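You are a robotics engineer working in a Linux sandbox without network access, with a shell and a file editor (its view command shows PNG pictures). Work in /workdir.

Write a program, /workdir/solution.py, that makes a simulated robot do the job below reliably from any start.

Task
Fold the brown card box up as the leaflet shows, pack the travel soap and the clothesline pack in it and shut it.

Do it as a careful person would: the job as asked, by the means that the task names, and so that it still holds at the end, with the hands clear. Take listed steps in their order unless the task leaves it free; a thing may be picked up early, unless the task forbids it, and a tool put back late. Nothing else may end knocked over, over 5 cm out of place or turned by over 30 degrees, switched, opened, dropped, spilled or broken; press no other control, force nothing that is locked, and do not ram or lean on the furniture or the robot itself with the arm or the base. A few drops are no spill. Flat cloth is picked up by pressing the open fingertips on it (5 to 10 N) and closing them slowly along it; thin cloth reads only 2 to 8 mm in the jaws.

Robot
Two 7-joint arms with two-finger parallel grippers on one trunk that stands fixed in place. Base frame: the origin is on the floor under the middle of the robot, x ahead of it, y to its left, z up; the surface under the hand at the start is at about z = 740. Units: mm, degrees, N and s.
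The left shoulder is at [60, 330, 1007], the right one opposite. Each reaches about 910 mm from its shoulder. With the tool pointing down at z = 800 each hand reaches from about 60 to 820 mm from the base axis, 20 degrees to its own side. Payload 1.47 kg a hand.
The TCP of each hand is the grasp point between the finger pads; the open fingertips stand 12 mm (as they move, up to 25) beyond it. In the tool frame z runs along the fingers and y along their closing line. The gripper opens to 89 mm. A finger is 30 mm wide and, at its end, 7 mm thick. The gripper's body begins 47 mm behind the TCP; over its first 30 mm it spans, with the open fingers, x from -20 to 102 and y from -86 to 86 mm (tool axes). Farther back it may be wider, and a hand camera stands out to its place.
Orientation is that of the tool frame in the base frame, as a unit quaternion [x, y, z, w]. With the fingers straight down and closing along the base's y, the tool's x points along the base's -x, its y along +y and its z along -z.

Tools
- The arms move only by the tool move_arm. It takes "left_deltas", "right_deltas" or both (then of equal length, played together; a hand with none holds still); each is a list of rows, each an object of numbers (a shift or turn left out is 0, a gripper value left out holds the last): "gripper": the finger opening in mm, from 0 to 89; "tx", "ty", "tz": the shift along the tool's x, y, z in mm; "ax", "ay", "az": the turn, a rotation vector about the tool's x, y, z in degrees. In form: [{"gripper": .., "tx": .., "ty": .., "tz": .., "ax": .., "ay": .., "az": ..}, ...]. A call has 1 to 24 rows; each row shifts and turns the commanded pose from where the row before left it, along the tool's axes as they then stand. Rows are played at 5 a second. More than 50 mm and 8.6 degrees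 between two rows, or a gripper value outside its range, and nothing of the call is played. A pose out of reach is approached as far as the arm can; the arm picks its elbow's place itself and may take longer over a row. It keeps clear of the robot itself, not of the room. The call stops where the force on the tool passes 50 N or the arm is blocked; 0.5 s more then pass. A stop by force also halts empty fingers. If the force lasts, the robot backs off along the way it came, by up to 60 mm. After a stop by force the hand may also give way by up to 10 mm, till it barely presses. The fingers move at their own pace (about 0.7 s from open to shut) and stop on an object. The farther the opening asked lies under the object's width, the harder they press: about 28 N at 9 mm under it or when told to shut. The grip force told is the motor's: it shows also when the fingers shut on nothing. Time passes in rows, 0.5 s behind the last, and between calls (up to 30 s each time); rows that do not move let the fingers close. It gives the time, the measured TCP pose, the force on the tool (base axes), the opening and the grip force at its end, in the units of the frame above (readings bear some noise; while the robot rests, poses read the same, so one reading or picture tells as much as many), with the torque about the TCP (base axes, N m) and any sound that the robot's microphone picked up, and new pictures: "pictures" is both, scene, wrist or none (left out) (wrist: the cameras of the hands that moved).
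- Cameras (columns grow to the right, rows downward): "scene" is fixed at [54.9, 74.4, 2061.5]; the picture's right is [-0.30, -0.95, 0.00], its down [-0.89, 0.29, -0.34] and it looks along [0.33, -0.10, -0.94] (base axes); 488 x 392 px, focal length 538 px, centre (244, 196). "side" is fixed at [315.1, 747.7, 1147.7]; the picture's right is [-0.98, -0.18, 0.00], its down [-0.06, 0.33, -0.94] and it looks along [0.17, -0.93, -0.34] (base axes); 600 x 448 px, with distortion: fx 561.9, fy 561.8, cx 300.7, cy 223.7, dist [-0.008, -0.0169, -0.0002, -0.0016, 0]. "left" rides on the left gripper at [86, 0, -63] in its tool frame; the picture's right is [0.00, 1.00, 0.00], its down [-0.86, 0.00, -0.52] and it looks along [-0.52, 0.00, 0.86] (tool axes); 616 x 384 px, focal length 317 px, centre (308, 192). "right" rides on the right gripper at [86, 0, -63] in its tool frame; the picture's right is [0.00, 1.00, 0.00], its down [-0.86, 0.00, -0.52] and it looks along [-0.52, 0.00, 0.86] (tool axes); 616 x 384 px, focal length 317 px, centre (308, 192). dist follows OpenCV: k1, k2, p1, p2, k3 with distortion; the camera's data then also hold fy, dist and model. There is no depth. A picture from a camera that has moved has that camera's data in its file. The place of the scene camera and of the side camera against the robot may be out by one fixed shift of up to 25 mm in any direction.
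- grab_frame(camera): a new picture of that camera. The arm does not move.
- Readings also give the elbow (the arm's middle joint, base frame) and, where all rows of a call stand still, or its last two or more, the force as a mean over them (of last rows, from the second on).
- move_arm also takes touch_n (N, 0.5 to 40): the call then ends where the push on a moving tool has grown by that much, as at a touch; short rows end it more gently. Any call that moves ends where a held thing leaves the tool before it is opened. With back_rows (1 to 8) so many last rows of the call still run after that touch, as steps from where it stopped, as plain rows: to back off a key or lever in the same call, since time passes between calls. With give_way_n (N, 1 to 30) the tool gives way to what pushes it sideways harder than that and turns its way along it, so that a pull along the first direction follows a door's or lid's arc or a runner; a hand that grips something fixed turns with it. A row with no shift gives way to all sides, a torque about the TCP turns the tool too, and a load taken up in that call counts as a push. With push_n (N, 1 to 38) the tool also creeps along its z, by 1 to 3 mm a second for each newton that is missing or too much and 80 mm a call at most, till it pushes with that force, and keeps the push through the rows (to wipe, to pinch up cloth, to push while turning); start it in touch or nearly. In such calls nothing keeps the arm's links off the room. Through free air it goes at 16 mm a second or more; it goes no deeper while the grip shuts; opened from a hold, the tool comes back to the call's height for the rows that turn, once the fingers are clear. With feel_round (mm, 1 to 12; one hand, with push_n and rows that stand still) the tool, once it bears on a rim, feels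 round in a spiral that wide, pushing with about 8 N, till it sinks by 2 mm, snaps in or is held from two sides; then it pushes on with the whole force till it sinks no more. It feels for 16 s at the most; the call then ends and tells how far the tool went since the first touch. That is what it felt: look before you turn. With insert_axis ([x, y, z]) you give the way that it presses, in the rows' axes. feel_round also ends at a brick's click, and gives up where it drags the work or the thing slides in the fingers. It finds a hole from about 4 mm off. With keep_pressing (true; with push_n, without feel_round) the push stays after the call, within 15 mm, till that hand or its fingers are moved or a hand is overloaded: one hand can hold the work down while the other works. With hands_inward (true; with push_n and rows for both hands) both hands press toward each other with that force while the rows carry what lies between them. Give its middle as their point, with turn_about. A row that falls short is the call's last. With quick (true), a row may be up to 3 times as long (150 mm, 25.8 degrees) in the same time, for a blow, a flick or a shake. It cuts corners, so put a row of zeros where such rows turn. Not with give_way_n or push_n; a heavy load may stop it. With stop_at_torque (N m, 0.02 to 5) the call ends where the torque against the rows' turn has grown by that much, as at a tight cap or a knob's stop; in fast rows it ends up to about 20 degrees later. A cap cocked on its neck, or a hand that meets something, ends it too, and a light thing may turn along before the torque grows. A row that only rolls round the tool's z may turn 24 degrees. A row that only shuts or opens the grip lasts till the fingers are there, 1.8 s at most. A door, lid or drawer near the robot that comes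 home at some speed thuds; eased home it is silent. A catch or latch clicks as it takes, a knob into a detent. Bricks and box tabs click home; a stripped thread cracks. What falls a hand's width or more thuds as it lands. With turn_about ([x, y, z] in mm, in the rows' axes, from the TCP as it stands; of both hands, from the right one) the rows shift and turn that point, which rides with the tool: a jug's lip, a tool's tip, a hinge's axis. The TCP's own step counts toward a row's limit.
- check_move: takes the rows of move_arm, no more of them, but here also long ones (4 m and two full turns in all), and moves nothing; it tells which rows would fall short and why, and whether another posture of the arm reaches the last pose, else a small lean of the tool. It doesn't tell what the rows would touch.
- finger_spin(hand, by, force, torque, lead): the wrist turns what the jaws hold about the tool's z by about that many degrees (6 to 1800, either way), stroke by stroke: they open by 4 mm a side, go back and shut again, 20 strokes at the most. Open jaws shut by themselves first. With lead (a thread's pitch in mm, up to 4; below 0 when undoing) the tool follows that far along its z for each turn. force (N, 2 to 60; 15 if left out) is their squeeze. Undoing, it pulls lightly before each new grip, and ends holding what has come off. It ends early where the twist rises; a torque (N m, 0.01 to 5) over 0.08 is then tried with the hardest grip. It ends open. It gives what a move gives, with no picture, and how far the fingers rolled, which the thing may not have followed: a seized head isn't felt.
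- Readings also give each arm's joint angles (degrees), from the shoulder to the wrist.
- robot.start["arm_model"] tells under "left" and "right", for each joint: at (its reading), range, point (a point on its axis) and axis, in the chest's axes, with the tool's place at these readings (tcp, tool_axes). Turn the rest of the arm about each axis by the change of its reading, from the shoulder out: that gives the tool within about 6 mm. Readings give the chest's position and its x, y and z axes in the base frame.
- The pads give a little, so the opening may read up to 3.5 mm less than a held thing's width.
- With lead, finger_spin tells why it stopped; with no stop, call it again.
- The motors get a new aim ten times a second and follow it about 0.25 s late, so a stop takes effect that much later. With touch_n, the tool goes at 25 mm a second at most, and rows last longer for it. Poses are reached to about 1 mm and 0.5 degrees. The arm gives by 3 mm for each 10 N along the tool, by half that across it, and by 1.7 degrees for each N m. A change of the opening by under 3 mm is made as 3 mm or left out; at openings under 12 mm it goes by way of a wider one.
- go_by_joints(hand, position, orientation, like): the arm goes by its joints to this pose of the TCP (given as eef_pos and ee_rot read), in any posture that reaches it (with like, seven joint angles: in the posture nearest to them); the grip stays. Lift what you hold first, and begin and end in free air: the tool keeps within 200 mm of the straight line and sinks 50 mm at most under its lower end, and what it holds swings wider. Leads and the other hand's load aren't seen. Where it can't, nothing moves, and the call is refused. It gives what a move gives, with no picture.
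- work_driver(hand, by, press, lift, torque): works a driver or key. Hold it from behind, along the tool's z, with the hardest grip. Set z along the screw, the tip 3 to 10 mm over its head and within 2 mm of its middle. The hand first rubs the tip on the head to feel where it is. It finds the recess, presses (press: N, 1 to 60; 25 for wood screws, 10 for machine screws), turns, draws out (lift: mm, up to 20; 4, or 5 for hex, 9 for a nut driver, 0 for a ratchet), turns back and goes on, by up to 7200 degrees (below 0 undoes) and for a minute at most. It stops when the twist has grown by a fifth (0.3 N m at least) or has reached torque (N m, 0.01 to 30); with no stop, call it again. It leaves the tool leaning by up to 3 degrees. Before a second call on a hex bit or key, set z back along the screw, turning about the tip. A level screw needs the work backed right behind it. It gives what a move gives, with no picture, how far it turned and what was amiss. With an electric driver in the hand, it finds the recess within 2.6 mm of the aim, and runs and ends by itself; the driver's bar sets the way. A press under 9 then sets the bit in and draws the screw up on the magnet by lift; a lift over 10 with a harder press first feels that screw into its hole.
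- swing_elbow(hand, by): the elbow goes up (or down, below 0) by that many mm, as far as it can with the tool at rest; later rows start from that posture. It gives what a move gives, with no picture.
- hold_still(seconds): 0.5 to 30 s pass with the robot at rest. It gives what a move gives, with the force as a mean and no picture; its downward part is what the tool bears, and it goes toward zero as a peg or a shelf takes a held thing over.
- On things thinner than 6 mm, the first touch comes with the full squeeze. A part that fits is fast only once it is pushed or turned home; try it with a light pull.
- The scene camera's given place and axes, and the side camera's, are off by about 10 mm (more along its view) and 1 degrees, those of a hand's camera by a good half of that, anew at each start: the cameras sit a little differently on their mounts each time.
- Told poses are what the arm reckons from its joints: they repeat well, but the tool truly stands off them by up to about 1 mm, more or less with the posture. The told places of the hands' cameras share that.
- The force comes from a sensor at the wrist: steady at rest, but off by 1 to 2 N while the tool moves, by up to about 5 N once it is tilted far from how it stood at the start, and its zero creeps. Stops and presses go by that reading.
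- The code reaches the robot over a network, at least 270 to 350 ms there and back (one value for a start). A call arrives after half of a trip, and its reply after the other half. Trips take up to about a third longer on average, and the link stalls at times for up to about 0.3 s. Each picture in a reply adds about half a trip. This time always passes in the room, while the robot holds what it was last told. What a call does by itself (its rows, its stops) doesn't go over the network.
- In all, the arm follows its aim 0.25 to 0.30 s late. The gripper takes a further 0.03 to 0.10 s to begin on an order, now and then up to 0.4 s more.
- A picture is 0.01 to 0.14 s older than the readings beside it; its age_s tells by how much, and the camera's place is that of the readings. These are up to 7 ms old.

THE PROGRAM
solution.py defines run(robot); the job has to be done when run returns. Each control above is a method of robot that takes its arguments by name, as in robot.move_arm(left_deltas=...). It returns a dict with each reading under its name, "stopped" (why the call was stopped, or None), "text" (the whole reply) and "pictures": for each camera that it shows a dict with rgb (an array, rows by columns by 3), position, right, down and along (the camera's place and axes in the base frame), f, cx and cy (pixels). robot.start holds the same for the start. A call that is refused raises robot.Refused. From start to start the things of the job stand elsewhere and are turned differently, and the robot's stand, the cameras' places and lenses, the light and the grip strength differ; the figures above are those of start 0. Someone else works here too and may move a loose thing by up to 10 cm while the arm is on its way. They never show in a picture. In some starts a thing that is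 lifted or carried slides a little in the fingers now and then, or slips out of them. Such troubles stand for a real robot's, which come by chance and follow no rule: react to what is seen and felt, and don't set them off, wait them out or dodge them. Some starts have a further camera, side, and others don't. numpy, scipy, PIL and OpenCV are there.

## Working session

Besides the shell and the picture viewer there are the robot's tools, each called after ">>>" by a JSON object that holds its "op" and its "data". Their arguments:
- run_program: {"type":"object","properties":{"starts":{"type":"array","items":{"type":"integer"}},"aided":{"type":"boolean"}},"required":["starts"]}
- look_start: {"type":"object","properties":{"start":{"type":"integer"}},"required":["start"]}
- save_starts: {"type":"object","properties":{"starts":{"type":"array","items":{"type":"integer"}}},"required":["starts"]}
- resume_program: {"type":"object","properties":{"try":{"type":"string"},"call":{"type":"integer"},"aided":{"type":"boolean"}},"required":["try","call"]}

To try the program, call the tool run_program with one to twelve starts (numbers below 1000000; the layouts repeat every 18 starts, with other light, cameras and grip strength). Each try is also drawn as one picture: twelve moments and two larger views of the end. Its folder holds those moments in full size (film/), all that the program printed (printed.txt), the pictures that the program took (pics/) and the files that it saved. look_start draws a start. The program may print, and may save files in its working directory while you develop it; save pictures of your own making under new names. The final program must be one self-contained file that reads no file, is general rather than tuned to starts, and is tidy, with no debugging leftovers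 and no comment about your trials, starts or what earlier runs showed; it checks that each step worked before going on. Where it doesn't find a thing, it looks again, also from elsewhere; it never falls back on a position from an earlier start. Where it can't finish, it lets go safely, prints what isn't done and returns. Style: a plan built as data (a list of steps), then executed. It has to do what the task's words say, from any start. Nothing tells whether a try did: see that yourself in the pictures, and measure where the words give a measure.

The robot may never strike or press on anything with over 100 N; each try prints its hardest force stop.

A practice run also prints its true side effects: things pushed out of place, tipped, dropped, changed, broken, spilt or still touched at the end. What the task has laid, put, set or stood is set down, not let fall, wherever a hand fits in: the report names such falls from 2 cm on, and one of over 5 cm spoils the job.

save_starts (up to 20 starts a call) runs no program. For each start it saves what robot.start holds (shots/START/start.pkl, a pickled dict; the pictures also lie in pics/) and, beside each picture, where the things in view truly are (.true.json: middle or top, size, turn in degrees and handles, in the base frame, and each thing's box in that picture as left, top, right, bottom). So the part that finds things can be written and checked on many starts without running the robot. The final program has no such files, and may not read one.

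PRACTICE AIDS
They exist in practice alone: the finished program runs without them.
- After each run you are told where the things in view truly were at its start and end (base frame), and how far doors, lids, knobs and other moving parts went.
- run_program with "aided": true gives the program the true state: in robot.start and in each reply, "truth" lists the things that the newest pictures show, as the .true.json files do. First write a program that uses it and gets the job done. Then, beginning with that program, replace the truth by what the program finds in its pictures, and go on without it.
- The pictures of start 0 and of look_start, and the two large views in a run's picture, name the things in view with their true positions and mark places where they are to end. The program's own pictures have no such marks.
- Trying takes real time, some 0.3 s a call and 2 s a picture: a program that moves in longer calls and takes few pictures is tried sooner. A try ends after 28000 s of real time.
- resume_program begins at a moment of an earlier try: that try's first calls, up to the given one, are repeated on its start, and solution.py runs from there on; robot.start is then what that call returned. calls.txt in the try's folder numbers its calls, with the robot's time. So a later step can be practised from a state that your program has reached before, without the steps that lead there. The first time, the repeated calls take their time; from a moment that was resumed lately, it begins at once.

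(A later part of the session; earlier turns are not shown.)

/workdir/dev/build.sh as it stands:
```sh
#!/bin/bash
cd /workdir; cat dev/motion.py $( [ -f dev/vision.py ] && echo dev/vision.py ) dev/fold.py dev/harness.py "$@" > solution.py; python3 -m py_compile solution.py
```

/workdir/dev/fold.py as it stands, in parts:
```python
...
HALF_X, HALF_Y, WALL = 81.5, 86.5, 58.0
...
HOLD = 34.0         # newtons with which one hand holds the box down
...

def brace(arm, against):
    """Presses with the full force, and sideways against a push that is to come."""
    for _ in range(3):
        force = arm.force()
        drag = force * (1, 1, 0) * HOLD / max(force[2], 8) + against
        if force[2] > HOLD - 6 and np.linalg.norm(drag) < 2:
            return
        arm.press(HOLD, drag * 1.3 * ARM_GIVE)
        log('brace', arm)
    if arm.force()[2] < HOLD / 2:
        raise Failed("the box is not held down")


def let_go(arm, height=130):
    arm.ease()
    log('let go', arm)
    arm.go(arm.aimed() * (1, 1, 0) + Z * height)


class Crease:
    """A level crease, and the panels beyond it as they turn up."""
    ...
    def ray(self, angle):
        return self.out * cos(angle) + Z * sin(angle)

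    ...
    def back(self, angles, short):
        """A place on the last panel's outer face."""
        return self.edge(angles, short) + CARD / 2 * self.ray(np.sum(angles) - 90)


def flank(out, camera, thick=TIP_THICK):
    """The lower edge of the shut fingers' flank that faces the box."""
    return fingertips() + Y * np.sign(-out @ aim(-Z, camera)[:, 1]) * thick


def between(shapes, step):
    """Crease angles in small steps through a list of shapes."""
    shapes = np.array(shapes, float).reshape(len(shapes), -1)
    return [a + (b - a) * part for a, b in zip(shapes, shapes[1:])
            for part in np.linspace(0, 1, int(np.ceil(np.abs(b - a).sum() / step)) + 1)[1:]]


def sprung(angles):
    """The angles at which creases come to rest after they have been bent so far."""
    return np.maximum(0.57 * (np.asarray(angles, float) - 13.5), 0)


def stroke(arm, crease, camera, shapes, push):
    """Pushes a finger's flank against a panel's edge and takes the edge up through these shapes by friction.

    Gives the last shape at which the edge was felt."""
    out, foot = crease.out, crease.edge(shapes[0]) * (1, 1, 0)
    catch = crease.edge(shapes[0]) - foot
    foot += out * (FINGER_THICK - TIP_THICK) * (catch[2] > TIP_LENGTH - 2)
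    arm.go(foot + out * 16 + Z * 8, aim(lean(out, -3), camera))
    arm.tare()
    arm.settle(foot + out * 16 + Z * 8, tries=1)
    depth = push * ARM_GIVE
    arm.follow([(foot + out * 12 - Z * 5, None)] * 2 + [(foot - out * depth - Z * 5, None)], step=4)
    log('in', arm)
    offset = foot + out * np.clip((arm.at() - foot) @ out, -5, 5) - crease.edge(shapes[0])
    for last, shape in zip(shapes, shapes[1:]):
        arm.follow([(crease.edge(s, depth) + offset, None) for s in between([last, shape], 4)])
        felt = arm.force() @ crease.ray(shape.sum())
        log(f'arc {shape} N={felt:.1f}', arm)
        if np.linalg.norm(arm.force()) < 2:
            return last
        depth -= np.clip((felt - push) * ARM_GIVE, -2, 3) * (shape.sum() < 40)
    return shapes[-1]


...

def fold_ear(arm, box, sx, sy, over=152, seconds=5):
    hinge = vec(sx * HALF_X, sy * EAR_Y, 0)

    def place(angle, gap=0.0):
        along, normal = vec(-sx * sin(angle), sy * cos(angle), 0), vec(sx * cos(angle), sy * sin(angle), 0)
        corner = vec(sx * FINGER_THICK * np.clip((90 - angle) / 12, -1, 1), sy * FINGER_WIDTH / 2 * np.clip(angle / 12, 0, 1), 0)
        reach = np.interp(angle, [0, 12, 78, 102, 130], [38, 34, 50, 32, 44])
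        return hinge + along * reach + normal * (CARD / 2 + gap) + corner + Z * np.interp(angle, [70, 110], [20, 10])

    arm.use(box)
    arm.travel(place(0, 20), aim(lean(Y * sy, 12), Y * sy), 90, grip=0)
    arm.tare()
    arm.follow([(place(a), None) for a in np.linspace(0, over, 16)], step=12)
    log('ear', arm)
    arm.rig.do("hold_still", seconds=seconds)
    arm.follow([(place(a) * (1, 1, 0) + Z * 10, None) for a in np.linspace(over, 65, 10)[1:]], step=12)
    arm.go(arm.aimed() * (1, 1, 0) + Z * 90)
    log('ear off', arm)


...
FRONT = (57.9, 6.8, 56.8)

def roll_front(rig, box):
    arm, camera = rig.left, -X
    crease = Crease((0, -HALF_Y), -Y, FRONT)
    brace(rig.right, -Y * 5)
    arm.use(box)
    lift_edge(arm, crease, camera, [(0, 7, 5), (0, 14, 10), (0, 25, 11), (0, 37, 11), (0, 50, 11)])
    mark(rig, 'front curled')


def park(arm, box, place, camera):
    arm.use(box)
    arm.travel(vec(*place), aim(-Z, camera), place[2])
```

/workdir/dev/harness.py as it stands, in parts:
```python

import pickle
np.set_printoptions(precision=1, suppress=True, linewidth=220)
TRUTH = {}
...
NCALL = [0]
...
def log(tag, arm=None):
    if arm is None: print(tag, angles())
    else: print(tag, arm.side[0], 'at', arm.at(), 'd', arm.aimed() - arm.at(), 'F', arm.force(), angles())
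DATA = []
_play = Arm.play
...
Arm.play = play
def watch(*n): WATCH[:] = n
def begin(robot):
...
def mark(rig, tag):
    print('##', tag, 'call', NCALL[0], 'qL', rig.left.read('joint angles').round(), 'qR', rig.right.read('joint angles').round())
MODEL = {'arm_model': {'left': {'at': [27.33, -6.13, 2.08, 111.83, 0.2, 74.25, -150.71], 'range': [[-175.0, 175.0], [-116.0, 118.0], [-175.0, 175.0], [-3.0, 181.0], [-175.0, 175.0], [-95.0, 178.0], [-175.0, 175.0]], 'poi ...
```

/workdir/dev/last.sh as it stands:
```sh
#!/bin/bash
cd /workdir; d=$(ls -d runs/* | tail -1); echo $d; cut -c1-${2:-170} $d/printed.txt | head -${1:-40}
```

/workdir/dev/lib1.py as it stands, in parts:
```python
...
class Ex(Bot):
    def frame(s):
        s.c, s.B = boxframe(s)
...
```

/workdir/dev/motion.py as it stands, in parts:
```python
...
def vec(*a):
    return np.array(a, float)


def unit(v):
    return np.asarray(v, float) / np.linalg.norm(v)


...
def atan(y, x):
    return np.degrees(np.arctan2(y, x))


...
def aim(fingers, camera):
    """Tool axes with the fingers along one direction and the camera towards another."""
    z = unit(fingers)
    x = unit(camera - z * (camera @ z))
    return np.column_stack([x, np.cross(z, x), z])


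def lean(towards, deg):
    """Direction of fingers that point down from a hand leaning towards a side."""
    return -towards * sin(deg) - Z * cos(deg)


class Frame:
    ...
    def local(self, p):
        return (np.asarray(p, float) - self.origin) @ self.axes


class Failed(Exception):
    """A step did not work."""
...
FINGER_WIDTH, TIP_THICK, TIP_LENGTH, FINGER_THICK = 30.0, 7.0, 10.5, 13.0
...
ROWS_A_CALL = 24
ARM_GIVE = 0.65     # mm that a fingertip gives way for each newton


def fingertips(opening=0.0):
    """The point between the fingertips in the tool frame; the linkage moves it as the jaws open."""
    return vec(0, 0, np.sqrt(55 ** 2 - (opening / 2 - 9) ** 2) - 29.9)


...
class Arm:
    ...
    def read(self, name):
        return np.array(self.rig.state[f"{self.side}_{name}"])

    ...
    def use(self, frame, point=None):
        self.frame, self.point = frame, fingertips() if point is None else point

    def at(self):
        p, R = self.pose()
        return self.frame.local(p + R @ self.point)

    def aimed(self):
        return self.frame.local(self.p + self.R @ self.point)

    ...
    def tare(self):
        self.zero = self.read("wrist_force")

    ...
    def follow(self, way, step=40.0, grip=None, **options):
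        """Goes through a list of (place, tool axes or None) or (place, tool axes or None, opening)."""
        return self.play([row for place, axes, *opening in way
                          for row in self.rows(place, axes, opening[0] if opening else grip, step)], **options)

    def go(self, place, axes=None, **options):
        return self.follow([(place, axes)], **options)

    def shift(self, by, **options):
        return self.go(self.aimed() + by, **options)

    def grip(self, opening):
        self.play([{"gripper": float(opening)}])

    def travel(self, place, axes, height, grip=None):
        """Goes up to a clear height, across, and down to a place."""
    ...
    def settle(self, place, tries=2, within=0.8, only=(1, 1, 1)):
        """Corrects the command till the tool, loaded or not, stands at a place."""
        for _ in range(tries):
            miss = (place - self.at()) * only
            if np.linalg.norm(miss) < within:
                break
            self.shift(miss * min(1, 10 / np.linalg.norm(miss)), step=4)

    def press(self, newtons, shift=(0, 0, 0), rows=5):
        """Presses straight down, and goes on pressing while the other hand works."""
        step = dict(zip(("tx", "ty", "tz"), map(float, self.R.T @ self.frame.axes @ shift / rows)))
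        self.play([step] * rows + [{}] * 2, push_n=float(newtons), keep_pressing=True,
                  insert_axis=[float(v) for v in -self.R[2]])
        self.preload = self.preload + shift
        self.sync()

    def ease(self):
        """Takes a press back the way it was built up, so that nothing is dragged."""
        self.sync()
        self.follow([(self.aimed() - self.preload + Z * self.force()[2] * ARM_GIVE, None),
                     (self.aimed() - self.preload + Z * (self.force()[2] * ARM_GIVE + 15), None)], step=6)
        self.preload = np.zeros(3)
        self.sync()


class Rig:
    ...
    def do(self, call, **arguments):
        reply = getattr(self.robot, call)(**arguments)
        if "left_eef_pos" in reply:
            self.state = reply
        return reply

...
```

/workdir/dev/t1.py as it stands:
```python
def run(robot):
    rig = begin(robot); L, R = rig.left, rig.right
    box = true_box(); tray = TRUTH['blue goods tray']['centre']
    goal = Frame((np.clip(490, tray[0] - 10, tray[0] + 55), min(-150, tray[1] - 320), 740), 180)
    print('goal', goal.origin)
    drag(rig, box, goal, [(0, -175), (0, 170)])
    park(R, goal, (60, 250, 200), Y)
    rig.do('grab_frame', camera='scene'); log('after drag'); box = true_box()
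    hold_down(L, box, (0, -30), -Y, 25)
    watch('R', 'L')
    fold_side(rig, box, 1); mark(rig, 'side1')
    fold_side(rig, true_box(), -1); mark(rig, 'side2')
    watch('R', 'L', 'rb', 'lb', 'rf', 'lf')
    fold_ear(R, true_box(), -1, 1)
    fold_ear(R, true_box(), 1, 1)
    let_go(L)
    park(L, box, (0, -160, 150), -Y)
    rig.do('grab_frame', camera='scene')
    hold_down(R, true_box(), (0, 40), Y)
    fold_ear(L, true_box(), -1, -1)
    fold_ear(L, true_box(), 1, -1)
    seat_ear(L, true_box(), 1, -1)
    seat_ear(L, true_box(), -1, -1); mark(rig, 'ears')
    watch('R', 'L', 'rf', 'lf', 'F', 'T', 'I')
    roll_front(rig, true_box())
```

```bash
cd /workdir; python3 - <<'EOF'
import re
m=open('dev/motion.py').read()
m=m.replace('''ARM_GIVE = 0.65     # mm that a fingertip gives way for each newton
''','')
m=m.replace('''    def press(self, newtons, shift=(0, 0, 0), rows=5):''','''    def give(self, force):
        """How far a fingertip gives way to a force; a push towards the shoulder also lowers it."""
        out = unit((self.at() - self.frame.local(self.chain.points[0])) * (1, 1, 0))
        return 0.52 * force + 0.12 * out * (force @ out) + 0.3 * (out * force[2] + Z * (force @ out))

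    def bear(self, force, by=0.0):
        """Moves a fingertip that is in touch, and sets the force on it."""
        self.shift(by - self.give(force - self.force()), step=5)

    def press(self, newtons, shift=(0, 0, 0), rows=5):''')
m=m.replace('''        self.follow([(self.aimed() - self.preload + Z * self.force()[2] * ARM_GIVE, None),
                     (self.aimed() - self.preload + Z * (self.force()[2] * ARM_GIVE + 15), None)], step=6)''','''        free = self.aimed() - self.preload + Z * self.force()[2] * 0.65
        self.follow([(free, None), (free + Z * 15, None)], step=6)''')
open('dev/motion.py','w').write(m)

f=open('dev/fold.py').read()
a=f.index('def brace('); b=f.index('def let_go(')
f=f[:a]+'''def brace(arm, against):
    """Presses with the full force, and sideways against a push that is to come."""
    for _ in range(3):
        force = arm.force()
        miss = against + force * (1, 1, 0)
        if force[2] > HOLD - 6 and np.linalg.norm(miss) < 3:
            return
        arm.press(HOLD, (0.45 * miss - arm.give(Z * (HOLD - force[2]))) * (1, 1, 0))
        log('brace', arm)
    if arm.force()[2] < HOLD / 2:
        raise Failed("the box is not held down")


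'''+f[b:]
a=f.index('def stroke('); b=f.index('def fold_ear(')
f=f[:a]+'''def stroke(arm, crease, camera, rest, push, upto, shortest):
    """Pushes a finger's flank against a panel's edge and takes the edge up by friction.

    Gives the last angle at which the edge was felt."""
    out, along = crease.out, np.cross(crease.out, Z)
    edge = crease.edge(rest)
    foot = edge * (1, 1, 0) + out * (FINGER_THICK - TIP_THICK) * (edge[2] > TIP_LENGTH - 2)
    arm.go(foot + out * 12 + Z * 8, aim(lean(out, -3), camera))
    arm.tare()
    arm.bear(Z * 5, foot + out * 10 - arm.at())
    for _ in range(4):
        if abs(arm.force()[2] - 5) < 2:
            break
        arm.bear(Z * 5)
    log('down', arm)
    arm.bear(Z * 6 + out * 6, out * ((foot - arm.at()) @ out))
    for _ in range(5):
        log('in', arm)
        if np.linalg.norm(arm.force() - Z * 4 - out * push) < 2.5:
            break
        arm.bear(Z * 4 + out * push)
    slack = arm.at() - edge
    felt = 0.0
    for _ in range(20):
        chord, force = arm.at() - slack - crease.at, arm.force()
        angle, radius = atan(chord[2], chord @ out), np.hypot(chord[2], chord @ out)
        log(f'arc {angle:.0f} r={radius:.1f} N={force @ crease.ray(angle):.1f} T={-force @ crease.ray(angle + 90):.1f}', arm)
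        if force @ out < 1:
            break
        felt = angle
        if angle > upto - 3:
            break
        ahead = min(angle + 5 + angle / 4, upto)
        thrust = min(push, force @ crease.ray(angle) + (radius - shortest) * 1.5) * np.interp(ahead, [30, 60], [1, 0.5])
        lift = max(-force @ crease.ray(angle + 90), 0)
        arm.bear(thrust * crease.ray(ahead) - lift * crease.ray(ahead + 90), radius * (crease.ray(ahead) - crease.ray(angle)))
    return felt


def lift_edge(arm, crease, camera, push=13.0, upto=60, shortest=0.0):
    """Takes a flat panel up by its edge. A stroke that slips leaves the edge raised for the next one."""
    rest = np.zeros(len(crease.lengths))
    clear = crease.edge(rest) + crease.out * 22
    arm.use(arm.frame, flank(crease.out, camera))
    arm.travel(clear + Z * 25, aim(-Z, camera), 130, grip=0)
    for _ in range(5):
        felt = stroke(arm, crease, camera, rest, push, upto, shortest)
        if felt > upto - 3:
            return
        rest[0] = max(rest[0], sprung(felt))
        arm.go(clear * (1, 1, 0) + Z * max(arm.aimed()[2], 8), step=8)
        log('off', arm)
    raise Failed("a panel could not be lifted off the table")


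def fold_panel(arm, crease, camera, slide, over, seconds):
    """Folds a flat panel so far over that it springs back to stand upright."""
    lift_edge(arm, crease, camera)
    arc = [(crease.back(a, 7) + slide, None) for a in [[90]] + between([90, over], 10)]
    arm.follow([(crease.back([75], 9), aim(-Z, camera)), (crease.back([85], 7), None)] + arc, step=8)
    log('over', arm)
    arm.settle(arc[-1][0])
    log('over', arm)
    arm.rig.do("hold_still", seconds=seconds)
    arm.follow(arc[-2::-1] + [(crease.back([90], 7) + slide + crease.out * 30, None)], step=8)
    log('back', arm)


def fold_side(rig, box, sx):
    brace(rig.left, X * sx * 5)
    rig.right.use(box)
    fold_panel(rig.right, Crease((sx * HALF_X, -22), X * sx, WALL), Y, Y * 67, 148, 20)


'''+f[b:]
f=f.replace('''    lift_edge(arm, crease, camera, [(0, 7, 5), (0, 14, 10), (0, 25, 11), (0, 37, 11), (0, 50, 11)])''','''    lift_edge(arm, crease, camera, push=7, upto=60, shortest=112)''')
open('dev/fold.py','w').write(f)
EOF
sed -i 's/def fold_ear(arm, box, sx, sy, over=152, seconds=5)/def fold_ear(arm, box, sx, sy, over=157, seconds=5)/' dev/fold.py; dev/build.sh dev/t1.py
```

```text
(no output)
```

>>> {"op": "run_program", "data": {"starts": [16], "aided": true}}

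```text
start 16: the program ran to its end; ended at 316 s after 132 calls; force stops 0; side effects: kit box is still touched; kit box inner is still touched; picture: runs/021_start16/film.png
truly, at the start (base frame, mm): brown card box middle [521.0, -115.0, 741.0], turned 157.0 degrees; travel soap middle [462.0, 189.0, 753.0], turned -91.0 degrees; brown card box inside top [520.0, -117.0, 743.0], turned 157.0 degrees; clothesline pack middle [552.0, 189.0, 753.0], turned -91.0 degrees; brown card box right side middle [419.0, -71.0, 741.0], turned to -0.0 degrees (shut 90.0, open 0.0); brown card box right back ear middle [375.0, -175.0, 741.0], turned to 0.0 degrees (shut 90.0, open 0.0); brown card box back wall middle [475.0, -222.0, 741.0], turned to -0.0 degrees (shut 90.0, open 0.0); blue goods tray middle [507.0, 189.0, 746.0], turned -91.0 degrees; brown card box right front ear middle [464.0, 32.0, 741.0], turned to -0.0 degrees (shut 90.0, open 0.0); brown card box front wall middle [567.0, -9.0, 741.0], turned to -0.0 degrees (shut 90.0, open 0.0); brown card box left side middle [622.0, -159.0, 741.0], turned to -0.0 degrees (shut 90.0, open 0.0); brown card box right lid wing middle [338.0, -286.0, 741.0], turned to 0.0 degrees (shut 90.0, open 0.0); brown card box left back ear middle [577.0, -263.0, 741.0], turned to 0.0 degrees (shut 90.0, open 0.0); brown card box lid middle [431.0, -323.0, 741.0], turned to 0.0 degrees (shut 90.0, open 0.0); brown card box inner wall middle [593.0, 50.0, 741.0], turned to -0.0 degrees (shut 90.0, open 0.0); brown card box wall top middle [580.0, 21.0, 741.0], turned to -0.0 degrees (shut 90.0, open 0.0)
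truly, at the end (base frame, mm): brown card box middle [508.0, -147.0, 741.0], turned 176.0 degrees; travel soap middle [462.0, 189.0, 753.0], turned -91.0 degrees; brown card box inside top [508.0, -149.0, 743.0], turned 176.0 degrees; clothesline pack middle [552.0, 189.0, 753.0], turned -91.0 degrees; brown card box inner wall middle [518.0, -10.0, 816.0], turned to 13.4 degrees (shut 90.0, open 0.0); brown card box right back ear middle [449.0, -228.0, 772.0], turned to 86.8 degrees (shut 90.0, open 0.0); brown card box wall top middle [518.0, -18.0, 785.0], turned to 19.7 degrees (shut 90.0, open 0.0); brown card box back wall middle [500.0, -263.0, 741.0], turned to 0.0 degrees (shut 90.0, open 0.0); brown card box right side middle [426.0, -141.0, 771.0], turned to 87.8 degrees (shut 90.0, open 0.0); brown card box front wall middle [516.0, -40.0, 762.0], turned to 43.9 degrees (shut 90.0, open 0.0); brown card box left side middle [616.0, -155.0, 754.0], turned to 25.9 degrees (shut 90.0, open 0.0); brown card box right front ear middle [461.0, -58.0, 772.0], turned to 85.3 degrees (shut 90.0, open 0.0); brown card box left back ear middle [608.0, -267.0, 754.0], turned to -1.4 degrees (shut 90.0, open 0.0); brown card box left front ear middle [624.0, -43.0, 753.0], turned to -1.6 degrees (shut 90.0, open 0.0); brown card box lid middle [492.0, -373.0, 742.0], turned to -0.0 degrees (shut 90.0, open 0.0); brown card box left lid wing middle [591.0, -384.0, 742.0], turned to 0.0 degrees (shut 90.0, open 0.0)
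truly, parts that move: brown card box right side turns from 90 (shut) to 0 (open) degrees: -0 at the start, -0 to 146 on the way, 87.8 at the end; brown card box right back ear turns from 90 (shut) to 0 (open) degrees: 0 at the start, -27 to 148.7 on the way, 86.8 at the end; brown card box back wall turns from 90 (shut) to 0 (open) degrees: -0 at the start, -0 to -0 on the way, 0 at the end; brown card box right front ear turns from 90 (shut) to 0 (open) degrees: -0 at the start, -27.1 to 148 on the way, 85.3 at the end; brown card box front wall turns from 90 (shut) to 0 (open) degrees: -0 at the start, -0 to 43.9 on the way, 43.9 at the end; brown card box left side turns from 90 (shut) to 0 (open) degrees: -0 at the start, -0 to 60.5 on the way, 25.9 at the end; brown card box right lid wing turns from 90 (shut) to 0 (open) degrees: 0 at the start, 0 to 0.1 on the way, 0 at the end; brown card box left back ear turns from 90 (shut) to 0 (open) degrees: 0 at the start, -1.6 to 0 on the way, -1.4 at the end
6] R=88 L=26 rf=85 lf=-2 F=0 T=-0 I=0 box 508,-147,176
in l at [   1.2 -206.1    0.1] d [ 0.8  3.6 -1.5] F [ 0.9 -6.1  4.1] R=88 L=26 rf=85 lf=-2 F=0 T=-0 I=0 box 508,-147,176
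arc 0 r=121.5 N=6.1 T=-4.1 l at [   1.2 -206.1    0.1] d [ 0.8  3.6 -1.5] F [ 0.9 -6.1  4.1] R=88 L=26 rf=85 lf=-2 F=0 T=-0 I=0 box 508,-147,176
arc 4 r=121.1 N=6.2 T=0.4 l at [   1.3 -205.3    9.5] d [0.3 4.2 1.4] F [-0.8 -6.2  0.1] R=88 L=26 rf=85 lf=-2 F=2 T=2 I=2 box 508,-147,176
arc 11 r=120.5 N=5.6 T=0.6 l at [   1.4 -202.9   22.9] d [-0.1  3.8  0.7] F [-0.4 -5.6  0.5] R=88 L=26 rf=85 lf=-2 F=6 T=6 I=5 box 508,-147,176
arc 19 r=119.7 N=6.1 T=0.9 l at [   1.4 -198.    38.3] d [-0.1  3.6  0.6] F [-0.3 -6.   1.1] R=88 L=26 rf=85 lf=-2 F=10 T=10 I=9 box 508,-147,176
arc 30 r=117.4 N=0.4 T=-0.0 l at [   0.4 -186.3   58.6] d [ 1.1 -0.  -1.8] F [-0.5 -0.3  0.2] R=88 L=26 rf=85 lf=-2 F=1 T=0 I=0 box 508,-147,176
off l at [  -0.1 -229.5   56.9] d [ 0.1 -0.5 -0.1] F [-0.5  0.2  0.1] R=88 L=26 rf=85 lf=-2 F=1 T=0 I=0 box 508,-147,176
down l at [   1.1 -218.6    0.2] d [ 1.   0.  -3.5] F [ 0.6 -1.9  4.7] R=88 L=26 rf=85 lf=-2 F=1 T=0 I=0 box 508,-147,176
in l at [   1.  -206.5    0.1] d [ 1.6  0.7 -3.7] F [-0.3 -3.6  5.6] R=88 L=26 rf=85 lf=-2 F=1 T=0 I=0 box 508,-147,176
in l at [   0.9 -206.4    0.2] d [ 0.8  2.7 -2.4] F [ 1.1 -5.9  5.6] R=88 L=26 rf=85 lf=-2 F=1 T=0 I=0 box 508,-147,176
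arc 3 r=121.5 N=6.2 T=-5.3 l at [   0.9 -206.4    0.2] d [ 0.8  2.7 -2.4] F [ 1.1 -5.9  5.6] R=88 L=26 rf=85 lf=-2 F=1 T=0 I=0 box 508,-147,176
arc 8 r=121.6 N=5.8 T=0.9 l at [   1.  -205.4   11.4] d [0.2 4.  0.7] F [-1.  -5.9 -0.1] R=88 L=26 rf=85 lf=-2 F=4 T=3 I=2 box 508,-147,176
arc 15 r=120.8 N=5.0 T=0.8 l at [   0.9 -201.7   25.8] d [-0.1  3.8  0.8] F [ 0.2 -5.   0.5] R=88 L=26 rf=85 lf=-2 F=7 T=7 I=6 box 508,-147,176
arc 24 r=120.0 N=5.8 T=1.1 l at [   1.3 -194.4   43.4] d [ 0.   3.5 -0. ] F [-1.2 -5.7  1.4] R=88 L=26 rf=85 lf=-2 F=11 T=12 I=12 box 508,-147,176
arc 35 r=118.7 N=3.5 T=1.5 l at [   1.  -181.8   62.9] d [-0.1  2.4  0.2] F [ 0.9 -3.7  0.8] R=88 L=26 rf=85 lf=-2 F=19 T=18 I=14 box 508,-147,176
arc 50 r=118.3 N=2.9 T=1.8 l at [   0.8 -161.8   84.1] d [ 1.1  1.6 -1. ] F [-1.9 -3.2  1. ] R=88 L=26 rf=85 lf=-2 F=33 T=20 I=14 box 508,-147,176
arc 60 r=118.2 N=2.9 T=1.3 l at [   0.9 -143.9   96.5] d [ 0.2  1.3 -1.1] F [-0.1 -2.6  1.9] R=88 L=26 rf=85 lf=-2 F=44 T=20 I=13 box 508,-147,176
## front curled call 132 qL [ 64.  29. -32. 100.  15.  57.  22.] qR [  3.  18.  11. 134.  37.  26.  74.]
```

```bash
cd /workdir; dev/last.sh 60 170
```

```text
runs/021_start16
goal [ 497. -150.  740.]
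dragged l at [  71.7 -121.1    3. ] d [ 5.1  1.6 -7. ] F [-3.1 -3.2  9.3]  box 507,-146,175
dragged r at [-59.2 195.7   2.7] d [ 1.2  2.4 -6.7] F [ 6.3 -0.8 14.4]  box 507,-146,175
after drag  box 506,-147,175
brace l at [ -1.3 -27.3   4.2] d [0. 0. 0.] F [ 1.7  1.5 32.2]  box 507,-147,175
brace l at [ -1.3 -27.4   4.1] d [0. 0. 0.] F [-1.3  0.5 33.4] R=0 L=0 box 507,-147,175
brace l at [ -1.3 -27.4   4.1] d [0. 0. 0.] F [-4.6  1.5 32.7] R=0 L=0 box 507,-147,175
down r at [151.3 -21.4  -0. ] d [-0.8  1.  -2. ] F [1.4 0.3 4.8] R=0 L=0 box 507,-147,175
in r at [138.2 -21.6   0.2] d [-1.9  1.4 -1.8] F [ 5.1 -0.8  6.3] R=-0 L=0 box 507,-147,175
in r at [137.3 -21.9   0. ] d [-6.2  0.3  1.5] F [10.3  0.3  3.8] R=-0 L=0 box 507,-147,175
in r at [137.1 -22.   -0. ] d [-7.6  0.5  2. ] F [11.7 -1.5  2.2] R=0 L=0 box 507,-147,175
in r at [137.  -21.8  -0. ] d [-8.  -0.3  1.7] F [13.6  0.8  5.9] R=-0 L=0 box 507,-147,175
arc 0 r=58.0 N=13.6 T=-5.9 r at [137.  -21.8  -0. ] d [-8.  -0.3  1.7] F [13.6  0.8  5.9] R=-0 L=0 box 507,-147,175
arc 5 r=57.9 N=12.1 T=1.3 r at [136.7 -21.6   5. ] d [-8.5 -0.9  3.9] F [12.2  0.7 -0.2] R=5 L=0 box 507,-147,175
arc 10 r=57.7 N=12.1 T=2.4 r at [135.9 -21.8  10. ] d [-8.7 -0.1  4.4] F [12.3 -2.1 -0.3] R=10 L=0 box 507,-147,175
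arc 18 r=57.8 N=11.1 T=3.9 r at [134.2 -21.5  17.4] d [-8.9 -1.3  4. ] F [11.8 -0.5 -0.4] R=18 L=0 box 507,-147,175
arc 27 r=57.4 N=13.7 T=4.0 r at [130.3 -21.4  25.7] d [-9.  -1.2  3.4] F [14.1  0.9  2.6] R=27 L=0 box 507,-147,175
arc 39 r=57.5 N=11.5 T=4.0 r at [123.7 -21.7  36.1] d [-6.7 -0.   1.4] F [11.4 -0.   4.1] R=39 L=0 box 507,-147,175
arc 53 r=57.9 N=8.6 T=3.6 r at [113.7 -21.9  46.4] d [-5.2  0.4  0.6] F [8.  0.1 4.8] R=54 L=0 box 507,-147,175
arc 62 r=58.2 N=7.5 T=3.2 r at [106.5 -21.9  51.3] d [-2.9  0.3 -0.5] F [6.4 0.6 5.1] R=62 L=0 box 507,-147,175
over r at [40.3 44.2 32.4] d [-1.3  0.8 -2.6] F [ 4.8 -0.3  7.5] R=141 L=0 box 507,-147,175
over r at [38.4 44.1 29.7] d [-0.8  2.6 -3.5] F [ 4.9 -1.7  9.3] R=145 L=0 box 507,-147,175
back r at [114.   44.1  51.9] d [-1.   0.9  0.6] F [ 0.  -0.3  0.2] R=87 L=0 box 507,-147,175
## side1 call 42 qL [ 65.  43. -28. 100.  67.  41.  78.] qR [ 16.  -6.   9. 152.   2.  34. 119.]
brace l at [ -1.2 -27.4   4.1] d [0. 0. 0.] F [ 2.1 -0.7 33.9] R=87 L=0 box 507,-147,175
brace l at [ -1.3 -27.4   4.1] d [0. 0. 0.] F [ 3.6 -0.7 33.1] R=87 L=0 box 507,-147,175
down r at [-149.4  -21.3   -0. ] d [ 1.8 -1.  -1.4] F [-1.1  0.8  3. ] R=87 L=0 box 507,-147,175
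in r at [-138.9  -20.9   -0.1] d [ 5.1 -0.4 -4.4] F [-4.8  0.2  6. ] R=87 L=-0 box 507,-147,175
in r at [-137.7  -20.7   -0. ] d [ 8.5 -0.4 -5.6] F [-11.8  -1.2   3.9] R=87 L=-0 box 507,-147,175
arc 0 r=58.0 N=11.8 T=-3.9 r at [-137.7  -20.7   -0. ] d [ 8.5 -0.4 -5.6] F [-11.8  -1.2   3.9] R=87 L=-0 box 507,-147,175
arc 3 r=57.5 N=12.3 T=0.8 r at [-137.1  -20.7    2.8] d [ 8.  -1.3 -2.1] F [-12.3  -0.6  -0.2] R=87 L=3 box 507,-147,175
arc 8 r=57.3 N=13.8 T=2.1 r at [-136.5  -20.7    7.7] d [ 8.7 -1.4 -2.1] F [-14.   -0.6  -0.2] R=87 L=8 box 507,-147,175
arc 14 r=57.2 N=13.3 T=3.8 r at [-135.1  -20.6   14.2] d [ 8.5 -1.7 -2.3] F [-13.8  -0.5  -0.4] R=87 L=14 box 507,-147,175
arc 23 r=57.2 N=12.4 T=4.0 r at [-132.5  -20.7   22. ] d [ 8.9 -1.7 -2.8] F [-12.9  -0.1   1.1] R=87 L=23 box 507,-147,175
arc 34 r=57.1 N=12.4 T=4.1 r at [-127.1  -20.5   31.8] d [ 8.9 -1.7 -4.3] F [-12.6  -0.1   3.5] R=87 L=34 box 507,-147,175
arc 47 r=57.5 N=9.4 T=3.9 r at [-118.8  -20.4   42.2] d [ 7.3 -2.  -3.9] F [-9.3  0.3  4.3] R=87 L=47 box 507,-147,175
arc 60 r=57.7 N=7.0 T=3.5 r at [-108.3  -20.3   50.1] d [ 5.3 -2.1 -3.2] F [-6.5  0.7  4.4] R=87 L=60 box 507,-147,175
over r at [-39.4  46.   27.5] d [ 0.3 -1.   2.3] F [-0.1 -0.1  0.2] R=87 L=35 box 507,-147,175
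over r at [-39.6  45.   30.1] d [ 0.9 -1.1  2. ] F [ 0.1  0.1 -0.1] R=87 L=35 box 507,-147,175
back r at [-113.8   45.6   50.9] d [ 0.8 -0.6  1.6] F [0. 0. 0.] R=87 L=35 box 507,-147,175
## side2 call 62 qL [ 64.  43. -28.  99.  66.  42.  79.] qR [ 12.  31.   1. 101.  -1.  48. 108.]
ear r at [-49.9  59.3  10.6] d [ 0.  -0.9 -0.6] F [-0.2  0.5 -1.2] R=87 L=26 rb=-13 lb=-2 rf=-13 lf=0 box 507,-147,175
ear off r at [-52.  120.3  91.3] d [-0.7 -0.8 -1.3] F [-0.3  0.5 -1.3] R=87 L=26 rb=-13 lb=-2 rf=-13 lf=0 box 507,-147,175
ear r at [49.3 58.6  9.7] d [ 0.6 -0.2  0.3] F [-1.   0.4  0.7] R=84 L=26 rb=149 lb=-2 rf=-13 lf=0 box 508,-147,176
ear off r at [ 51.7 119.4  90.3] d [ 1.   0.1 -0.3] F [-0.1 -0.   0.1] R=84 L=26 rb=87 lb=-2 rf=-13 lf=0 box 508,-147,176
let go l at [ -0.4 -28.2  14.8] d [0. 0. 0.] F [ 0.4  0.5 -0.4] R=84 L=26 rb=87 lb=-2 rf=-13 lf=0 box 508,-147,176
brace r at [-0.6 39.3  3.5] d [0. 0. 0.] F [ 1.9 -1.7 32.9] R=84 L=26 rb=87 lb=-2 rf=-13 lf=0 box 508,-147,176
ear l at [-49.6 -58.1   8.7] d [-0.3 -0.2  1.3] F [ 0.3 -0.2 -1.3] R=84 L=26 rb=87 lb=-1 rf=-13 lf=-2 box 508,-147,176
ear off l at [ -52.9 -118.4   89.8] d [ 0.2 -1.1  0.2] F [-0.   0.4 -1.7] R=84 L=26 rb=87 lb=-1 rf=-13 lf=-2 box 508,-147,176
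ear l at [ 50.3 -59.    9.8] d [-0.4  0.6  0.2] F [ 0.3 -0.8  0.3] R=83 L=26 rb=87 lb=-1 rf=148 lf=-2 box 508,-147,176
ear off l at [  54.1 -120.    89.9] d [-1.4  0.5  0.1] F [ 0.4 -0.1  0.1] R=83 L=26 rb=87 lb=-1 rf=86 lf=-2 box 508,-147,176
seat l at [ 45.5 -85.7  58. ] d [ 2.5  0.4 -3. ] F [-2.8 -0.4  4.6] R=89 L=26 rb=87 lb=-1 rf=86 lf=-2 box 508,-147,176
seat off l at [ 52.  -85.6  89.9] d [-0.   0.3  0.1] F [-0.1 -0.1 -0.5] R=88 L=26 rb=87 lb=-1 rf=85 lf=-2 box 508,-147,176
seat l at [-48.1 -86.9  55.1] d [ 0.1  1.6 -0.1] F [ 0.  -0.1  0.4] R=88 L=26 rb=87 lb=-1 rf=85 lf=-2 box 508,-147,176
seat off l at [-52.4 -86.7  90. ] d [ 0.4  1.4 -0. ] F [-0.3  0.3  0.3] R=88 L=26 rb=87 lb=-1 rf=85 lf=-2 box 508,-147,176
## ears call 107 qL [ 65.  47. -41.  77.  32.  67. 107.] qR [  3.  18.  11. 133.  37.  26.  74.]
brace r at [-1.1 39.6  3.5] d [0. 0. 0.] F [ 1.6  2.2 33.3] R=88 L=26 rf=85 lf=-2 F=0 T=-0 I=0 box 508,-147,176
brace r at [-1.1 39.5  3.5] d [0. 0. 0.] F [-0.8  3.4 31.9] R=88 L=26 rf=85 lf=-2 F=0 T=-0 I=0 box 508,-147,176
down l at [   1.1 -219.1    0. ] d [ 0.4 -0.1 -2.6] F [ 2.6 -1.2  6.4] R=88 L=26 rf=85 lf=-2 F=0 T=-0 I=0 box 508,-147,176
in l at [   1.1 -206.6    0.1] d [ 1.7  1.  -2.6] F [ 0.3 -3.6  5.7] R=88 L=26 rf=85 lf=-2 F=0 T=-0 I=0 box 508,-147,176
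```

```bash
cd /workdir; python3 - <<'EOF'
f=open('dev/fold.py').read()
a=f.index('def stroke('); b=f.index('def fold_side(')
f=f[:a]+'''def stroke(arm, crease, camera, rest, push, upto, shortest=0.0):
    """Pushes a finger's flank against a panel's edge and takes the edge up by friction.

    Gives the last angle at which the edge was felt."""
    out, edge = crease.out, crease.edge(rest)
    foot = edge * (1, 1, 0) + out * (FINGER_THICK - TIP_THICK) * (edge[2] > TIP_LENGTH + 2)
    arm.follow([(crease.edge(rest * 0) * (1, 1, 0) + out * 16 + Z * max(arm.aimed()[2], 8), aim(lean(out, -3), camera)),
                (foot + out * 12 + Z * 8, None)], step=25)
    arm.tare()
    arm.bear(Z * 5, foot + out * 10 - arm.at())
    for _ in range(4):
        if abs(arm.force()[2] - 5) < 2.5:
            break
        arm.bear(Z * 5)
    arm.bear(Z * 6 + out * 6, out * ((foot - arm.at()) @ out))
    for _ in range(5):
        if np.linalg.norm(arm.force() - Z * 4 - out * push) < 2.5:
            break
        arm.bear(Z * 4 + out * push)
    slack = arm.at() - edge
    felt = 0.0
    for _ in range(20):
        chord, force = arm.at() - slack - crease.at, arm.force()
        angle, radius = atan(chord[2], chord @ out), np.hypot(chord[2], chord @ out)
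        log(f'arc {angle:.0f} r={radius:.1f} N={force @ crease.ray(angle):.1f} T={-force @ crease.ray(angle + 90):.1f}', arm)
        if force @ out < 1:
            break
        felt = angle
        if angle > upto - 3:
            break
        ahead = min(angle + (6 + angle / 3) * min(1, 80 / radius), upto)
        thrust = min(push, force @ crease.ray(angle) + (radius - shortest) * 1.5)
        lift = max(-force @ crease.ray(angle + 90), 0)
        arm.bear(thrust * crease.ray(ahead) - lift * crease.ray(ahead + 90), radius * (crease.ray(ahead) - crease.ray(angle)))
    return felt


def prise(arm, crease, camera, push, upto, enough, shortest=0.0):
    """Bends a flat panel up by its edge till the edge stays clear of the table; gives the angle reached."""
    flat = np.zeros(len(crease.lengths))
    arm.use(arm.frame, flank(crease.out, camera))
    arm.travel(crease.edge(flat) + crease.out * 16 + Z * 25, aim(-Z, camera), 110, grip=0)
    for _ in range(4):
        felt = stroke(arm, crease, camera, flat, push, upto, shortest)
        if felt > enough:
            return felt
    raise Failed("a panel could not be lifted off the table")


def fold_panel(arm, crease, camera, slide, over, seconds):
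    """Folds a flat panel so far over that it springs back to stand upright."""
    out = crease.out
    rest = sprung(prise(arm, crease, camera, 13, 55, 40))
    clear = (crease.edge([0]) + out * 16) * (1, 1, 0)
    below = out * (FINGER_THICK - TIP_THICK) - Z * (crease.edge([rest])[2] - 4)
    way = [(clear + Z * arm.aimed()[2], aim(-Z, camera)), (clear + Z * 4, None)]
    arm.follow(way, step=25)
    way = [crease.edge([a]) + below - arm.give(crease.ray(a) * n - crease.ray(a + 90) * t)
           for a, n, t in ((rest, 6, 0), (rest + 10, 6, 2), (45, 5, 3), (60, 3, 3))]
    arc = [crease.back([a], np.interp(a, [75, 125], [18, 8])) + slide * (a > 80) for a in np.linspace(75, over, 8)]
    arm.follow([(place, None) for place in way + arc], step=9)
    arm.settle(arc[-1], tries=1)
    log('over', arm)
    arm.rig.do("hold_still", seconds=seconds)
    arm.follow([(place, None) for place in arc[-2:0:-1] + [arc[1] + out * 30]], step=12)
    log('back', arm)


'''+f[b:]
a=f.index('def roll_front('); b=f.index('def park(')
f=f[:a]+'''def jaws(inner, outer, height):
    """Waypoint of upright jaws whose pads stand at these places along y, their tips at this height."""
    return vec(0, (inner + outer) / 2, height + fingertips(inner - outer)[2]), None, inner - outer


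def roll_front(rig, box):
    arm, camera = rig.left, -X
    crease = Crease((0, -HALF_Y), -Y, FRONT)
    brace(rig.right, -Y * 5)
    arm.use(box)
    prise(arm, crease, camera, 10, 32, 15, shortest=110)
    stroke(arm, crease, camera, vec(0, 3, 0), 6, 55, shortest=114)
    mark(rig, 'front lifted')
    arm.follow([(crease.back(shape, 14), aim(-Z, camera)) for shape in ((55, 20, 13), (70, 20, 13), (88, 20, 13))], step=10)
    log('upright', arm)
    y, z = arm.aimed()[1:] - (TIP_THICK, 0)
    arm.use(box, np.zeros(3))
    arm.follow([jaws(y, y - w, z) for w in np.linspace(12, 48, 7)])
    log('opened', arm)
    for angle in (50, 70, 90, 110, 130, 150, 165, 180):
        y, z = crease.back((90, min(angle * 0.6, 90), angle - min(angle * 0.6, 90)), 17)[1:]
        y -= TIP_THICK * np.interp(angle, [80, 100], [1, 0])
        arm.follow([jaws(y, -88 - np.interp(angle, [90, 130], [14, 0]), z)], step=5)
        log(f'roll {angle} w={arm.read("width")} g={arm.read("grasp_force")}', arm)
    mark(rig, 'rolled')
    arm.grip(6)
    log(f'pinch w={arm.read("width")} g={arm.read("grasp_force")}', arm)
    arm.grip(30)
    log(f'open', arm)
    arm.shift(Z * 100)
    log(f'up', arm)


'''+f[b:]
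open('dev/fold.py','w').write(f)
h=open('dev/harness.py').read()
h=h.replace("print('##', tag, 'call', NCALL[0],","print('##', tag, 'call', NCALL[0], 't', rig.state['time_s'], 'real', round(time.time()-T0),")
h=h.replace("import pickle\n","import pickle, time\nT0 = time.time()\n",1)
a=h.index('DATA = []'); b=h.index('def watch(')
h=h[:a]+h[b:]
h+='''
_print = print
def print(*a):
    _print(*a, file=LOGF); LOGF.flush()
LOGF = open('log.txt', 'w')
'''
open('dev/harness.py','w').write(h)
EOF
sed -i 's#printed.txt#log.txt#' dev/last.sh; dev/build.sh dev/t1.py
```

```text
(no output)
```

>>> {"op": "run_program", "data": {"starts": [16,14], "aided": true}}

```text
start 16: the program ran to its end; ended at 328 s after 140 calls; force stops 0; side effects: kit box is still touched; picture: runs/022_start16/film.png
truly, at the start (base frame, mm): brown card box middle [521.0, -115.0, 741.0], turned 157.0 degrees; travel soap middle [462.0, 189.0, 753.0], turned -91.0 degrees; brown card box inside top [520.0, -117.0, 743.0], turned 157.0 degrees; clothesline pack middle [552.0, 189.0, 753.0], turned -91.0 degrees; brown card box right side middle [419.0, -71.0, 741.0], turned to -0.0 degrees (shut 90.0, open 0.0); brown card box right back ear middle [375.0, -175.0, 741.0], turned to 0.0 degrees (shut 90.0, open 0.0); brown card box back wall middle [475.0, -222.0, 741.0], turned to -0.0 degrees (shut 90.0, open 0.0); blue goods tray middle [507.0, 189.0, 746.0], turned -91.0 degrees; brown card box right front ear middle [464.0, 32.0, 741.0], turned to -0.0 degrees (shut 90.0, open 0.0); brown card box front wall middle [567.0, -9.0, 741.0], turned to -0.0 degrees (shut 90.0, open 0.0); brown card box left side middle [622.0, -159.0, 741.0], turned to -0.0 degrees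 (shut 90.0, open 0.0); brown card box right lid wing middle [338.0, -286.0, 741.0], turned to 0.0 degrees (shut 90.0, open 0.0); brown card box left back ear middle [577.0, -263.0, 741.0], turned to 0.0 degrees (shut 90.0, open 0.0); brown card box lid middle [431.0, -323.0, 741.0], turned to 0.0 degrees (shut 90.0, open 0.0); brown card box inner wall middle [593.0, 50.0, 741.0], turned to -0.0 degrees (shut 90.0, open 0.0); brown card box wall top middle [580.0, 21.0, 741.0], turned to -0.0 degrees (shut 90.0, open 0.0)
truly, at the end (base frame, mm): brown card box middle [508.0, -147.0, 741.0], turned 176.0 degrees; travel soap middle [462.0, 189.0, 753.0], turned -91.0 degrees; brown card box inside top [508.0, -149.0, 743.0], turned 176.0 degrees; clothesline pack middle [552.0, 189.0, 753.0], turned -91.0 degrees; brown card box right back ear middle [449.0, -228.0, 772.0], turned to 86.1 degrees (shut 90.0, open 0.0); brown card box left back ear middle [555.0, -237.0, 772.0], turned to 84.3 degrees (shut 90.0, open 0.0); brown card box back wall middle [499.0, -262.0, 741.0], turned to 0.0 degrees (shut 90.0, open 0.0); brown card box right side middle [426.0, -141.0, 771.0], turned to 87.7 degrees (shut 90.0, open 0.0); brown card box left side middle [591.0, -153.0, 771.0], turned to 87.8 degrees (shut 90.0, open 0.0); brown card box right front ear middle [461.0, -58.0, 772.0], turned to 86.6 degrees (shut 90.0, open 0.0); brown card box left front ear middle [568.0, -66.0, 772.0], turned to 85.2 degrees (shut 90.0, open 0.0); brown card box front wall middle [517.0, -32.0, 742.0], turned to 0.2 degrees (shut 90.0, open 0.0); brown card box wall top middle [519.0, 1.0, 742.0], turned to 7.9 degrees (shut 90.0, open 0.0); brown card box inner wall middle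 [522.0, 32.0, 747.0], turned to 0.7 degrees (shut 90.0, open 0.0); brown card box lid middle [491.0, -373.0, 741.0], turned to -0.0 degrees (shut 90.0, open 0.0); brown card box right lid wing middle [391.0, -369.0, 742.0], turned to 0.0 degrees (shut 90.0, open 0.0)
truly, parts that move: brown card box right side turns from 90 (shut) to 0 (open) degrees: -0 at the start, -0 to 145.9 on the way, 87.7 at the end; brown card box right back ear turns from 90 (shut) to 0 (open) degrees: 0 at the start, -26.8 to 148.3 on the way, 86.1 at the end; brown card box back wall turns from 90 (shut) to 0 (open) degrees: -0 at the start, -0 to 0.3 on the way, 0 at the end; brown card box right front ear turns from 90 (shut) to 0 (open) degrees: -0 at the start, -26.9 to 149.3 on the way, 86.6 at the end; brown card box front wall turns from 90 (shut) to 0 (open) degrees: -0 at the start, -0 to 8.3 on the way, 0.2 at the end; brown card box left side turns from 90 (shut) to 0 (open) degrees: -0 at the start, -0 to 146.1 on the way, 87.8 at the end; brown card box right lid wing turns from 90 (shut) to 0 (open) degrees: 0 at the start, 0 to 0.1 on the way, 0 at the end; brown card box left back ear turns from 90 (shut) to 0 (open) degrees: 0 at the start, -27.2 to 144.5 on the way, 84.3 at the end

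start 14: the program crashed; ended at 166 s after 65 calls; force stops 1, the hardest at 101 N; side effects: kit box is still touched; kit box left back ear is still touched; picture: runs/022_start14/film.png
truly, at the start (base frame, mm): brown card box middle [523.0, -153.0, 741.0], turned 172.0 degrees; travel soap middle [465.0, 140.0, 753.0], turned -90.0 degrees; brown card box inside top [523.0, -155.0, 743.0], turned 172.0 degrees; clothesline pack middle [555.0, 140.0, 753.0], turned -90.0 degrees; blue goods tray middle [510.0, 140.0, 746.0], turned -90.0 degrees; brown card box right side middle [414.0, -138.0, 741.0], turned to -0.0 degrees (shut 90.0, open 0.0); brown card box right back ear middle [398.0, -249.0, 741.0], turned to 0.0 degrees (shut 90.0, open 0.0); brown card box back wall middle [507.0, -268.0, 741.0], turned to -0.0 degrees (shut 90.0, open 0.0); brown card box right front ear middle [430.0, -26.0, 741.0], turned to -0.0 degrees (shut 90.0, open 0.0); brown card box right lid wing middle [392.0, -367.0, 741.0], turned to 0.0 degrees (shut 90.0, open 0.0); brown card box inner wall middle [548.0, 25.0, 741.0], turned to -0.0 degrees (shut 90.0, open 0.0); brown card box front wall middle [539.0, -39.0, 741.0], turned to -0.0 degrees (shut 90.0, open 0.0); brown card box lid middle [492.0, -377.0, 741.0], turned to 0.0 degrees (shut 90.0, open 0.0); brown card box wall top middle [544.0, -7.0, 741.0], turned to -0.0 degrees (shut 90.0, open 0.0); brown card box left side middle [633.0, -169.0, 741.0], turned to -0.0 degrees (shut 90.0, open 0.0); brown card box left back ear middle [617.0, -280.0, 741.0], turned to 0.0 degrees (shut 90.0, open 0.0)
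truly, at the end (base frame, mm): brown card box middle [507.0, -178.0, 741.0], turned 178.0 degrees; travel soap middle [465.0, 140.0, 753.0], turned -90.0 degrees; brown card box inside top [507.0, -179.0, 743.0], turned 178.0 degrees; clothesline pack middle [555.0, 140.0, 753.0], turned -90.0 degrees; brown card box left back ear middle [582.0, -293.0, 770.0], turned to 2.1 degrees (shut 90.0, open 0.0); brown card box left side middle [587.0, -180.0, 771.0], turned to 93.0 degrees (shut 90.0, open 0.0); brown card box front wall middle [511.0, -62.0, 742.0], turned to 0.0 degrees (shut 90.0, open 0.0); brown card box right side middle [416.0, -174.0, 769.0], turned to 69.6 degrees (shut 90.0, open 0.0); brown card box back wall middle [503.0, -293.0, 742.0], turned to 0.0 degrees (shut 90.0, open 0.0); brown card box left front ear middle [594.0, -68.0, 771.0], turned to -6.4 degrees (shut 90.0, open 0.0); brown card box left lid wing middle [599.0, -411.0, 742.0], turned to 0.0 degrees (shut 90.0, open 0.0); brown card box wall top middle [513.0, -30.0, 742.0], turned to -0.0 degrees (shut 90.0, open 0.0); brown card box right front ear middle [416.0, -62.0, 767.0], turned to -8.4 degrees (shut 90.0, open 0.0); brown card box lid middle [499.0, -404.0, 742.0], turned to -0.0 degrees (shut 90.0, open 0.0); brown card box inner wall middle [514.0, 2.0, 742.0], turned to 0.0 degrees (shut 90.0, open 0.0); brown card box right back ear middle [408.0, -286.0, 767.0], turned to -8.4 degrees (shut 90.0, open 0.0)
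truly, parts that move: brown card box right side turns from 90 (shut) to 0 (open) degrees: -0 at the start, -0 to 145.2 on the way, 69.6 at the end; brown card box right back ear turns from 90 (shut) to 0 (open) degrees: 0 at the start, -24.7 to 0 on the way, -8.4 at the end; brown card box back wall turns from 90 (shut) to 0 (open) degrees: -0 at the start, -0 to -0 on the way, 0 at the end; brown card box right front ear turns from 90 (shut) to 0 (open) degrees: -0 at the start, -24.8 to -0 on the way, -8.4 at the end; brown card box right lid wing turns from 90 (shut) to 0 (open) degrees: 0 at the start, 0 to 0.1 on the way, 0.1 at the end; brown card box inner wall turns from 90 (shut) to 0 (open) degrees: -0 at the start, -0 to -0 on the way, 0 at the end; brown card box front wall turns from 90 (shut) to 0 (open) degrees: -0 at the start, -0 to 0.1 on the way, 0 at the end; brown card box lid turns from 90 (shut) to 0 (open) degrees: 0 at the start, -0.1 to 0 on the way, -0 at the end
Traceback (most recent call last):
  File "solution.py", line 583, in run
    fold_ear(R, true_box(), -1, 1)
    ~~~~~~~~^^^^^^^^^^^^^^^^^^^^^^
  File "solution.py", line 463, in fold_ear
    arm.follow([(place(a), None) for a in np.linspace(0, over, 16)], step=12)
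    ~~~~~~~~~~^^^^^^^^^^^^^^^^^^^^^^^^^^^^^^^^^^^^^^^^^^^^^^^^^^^^^^^^^^^^^^^
  File "solution.py", line 201, in follow
    return self.play([row for place, axes, *opening in way
           ~~~~~~~~~^^^^^^^^^^^^^^^^^^^^^^^^^^^^^^^^^^^^^^
  File "solution.py", line 196, in play
    raise Failed(f"the {self.side} arm fell short: {reply['stopped'] or 'out of reach'}")
<run_path>.Failed: the right arm fell short: stopped in row 7 (right hand): the force on the tool passed its limit at 101 N (the readings are from after the stop); the commanded pose is now the measured one
```

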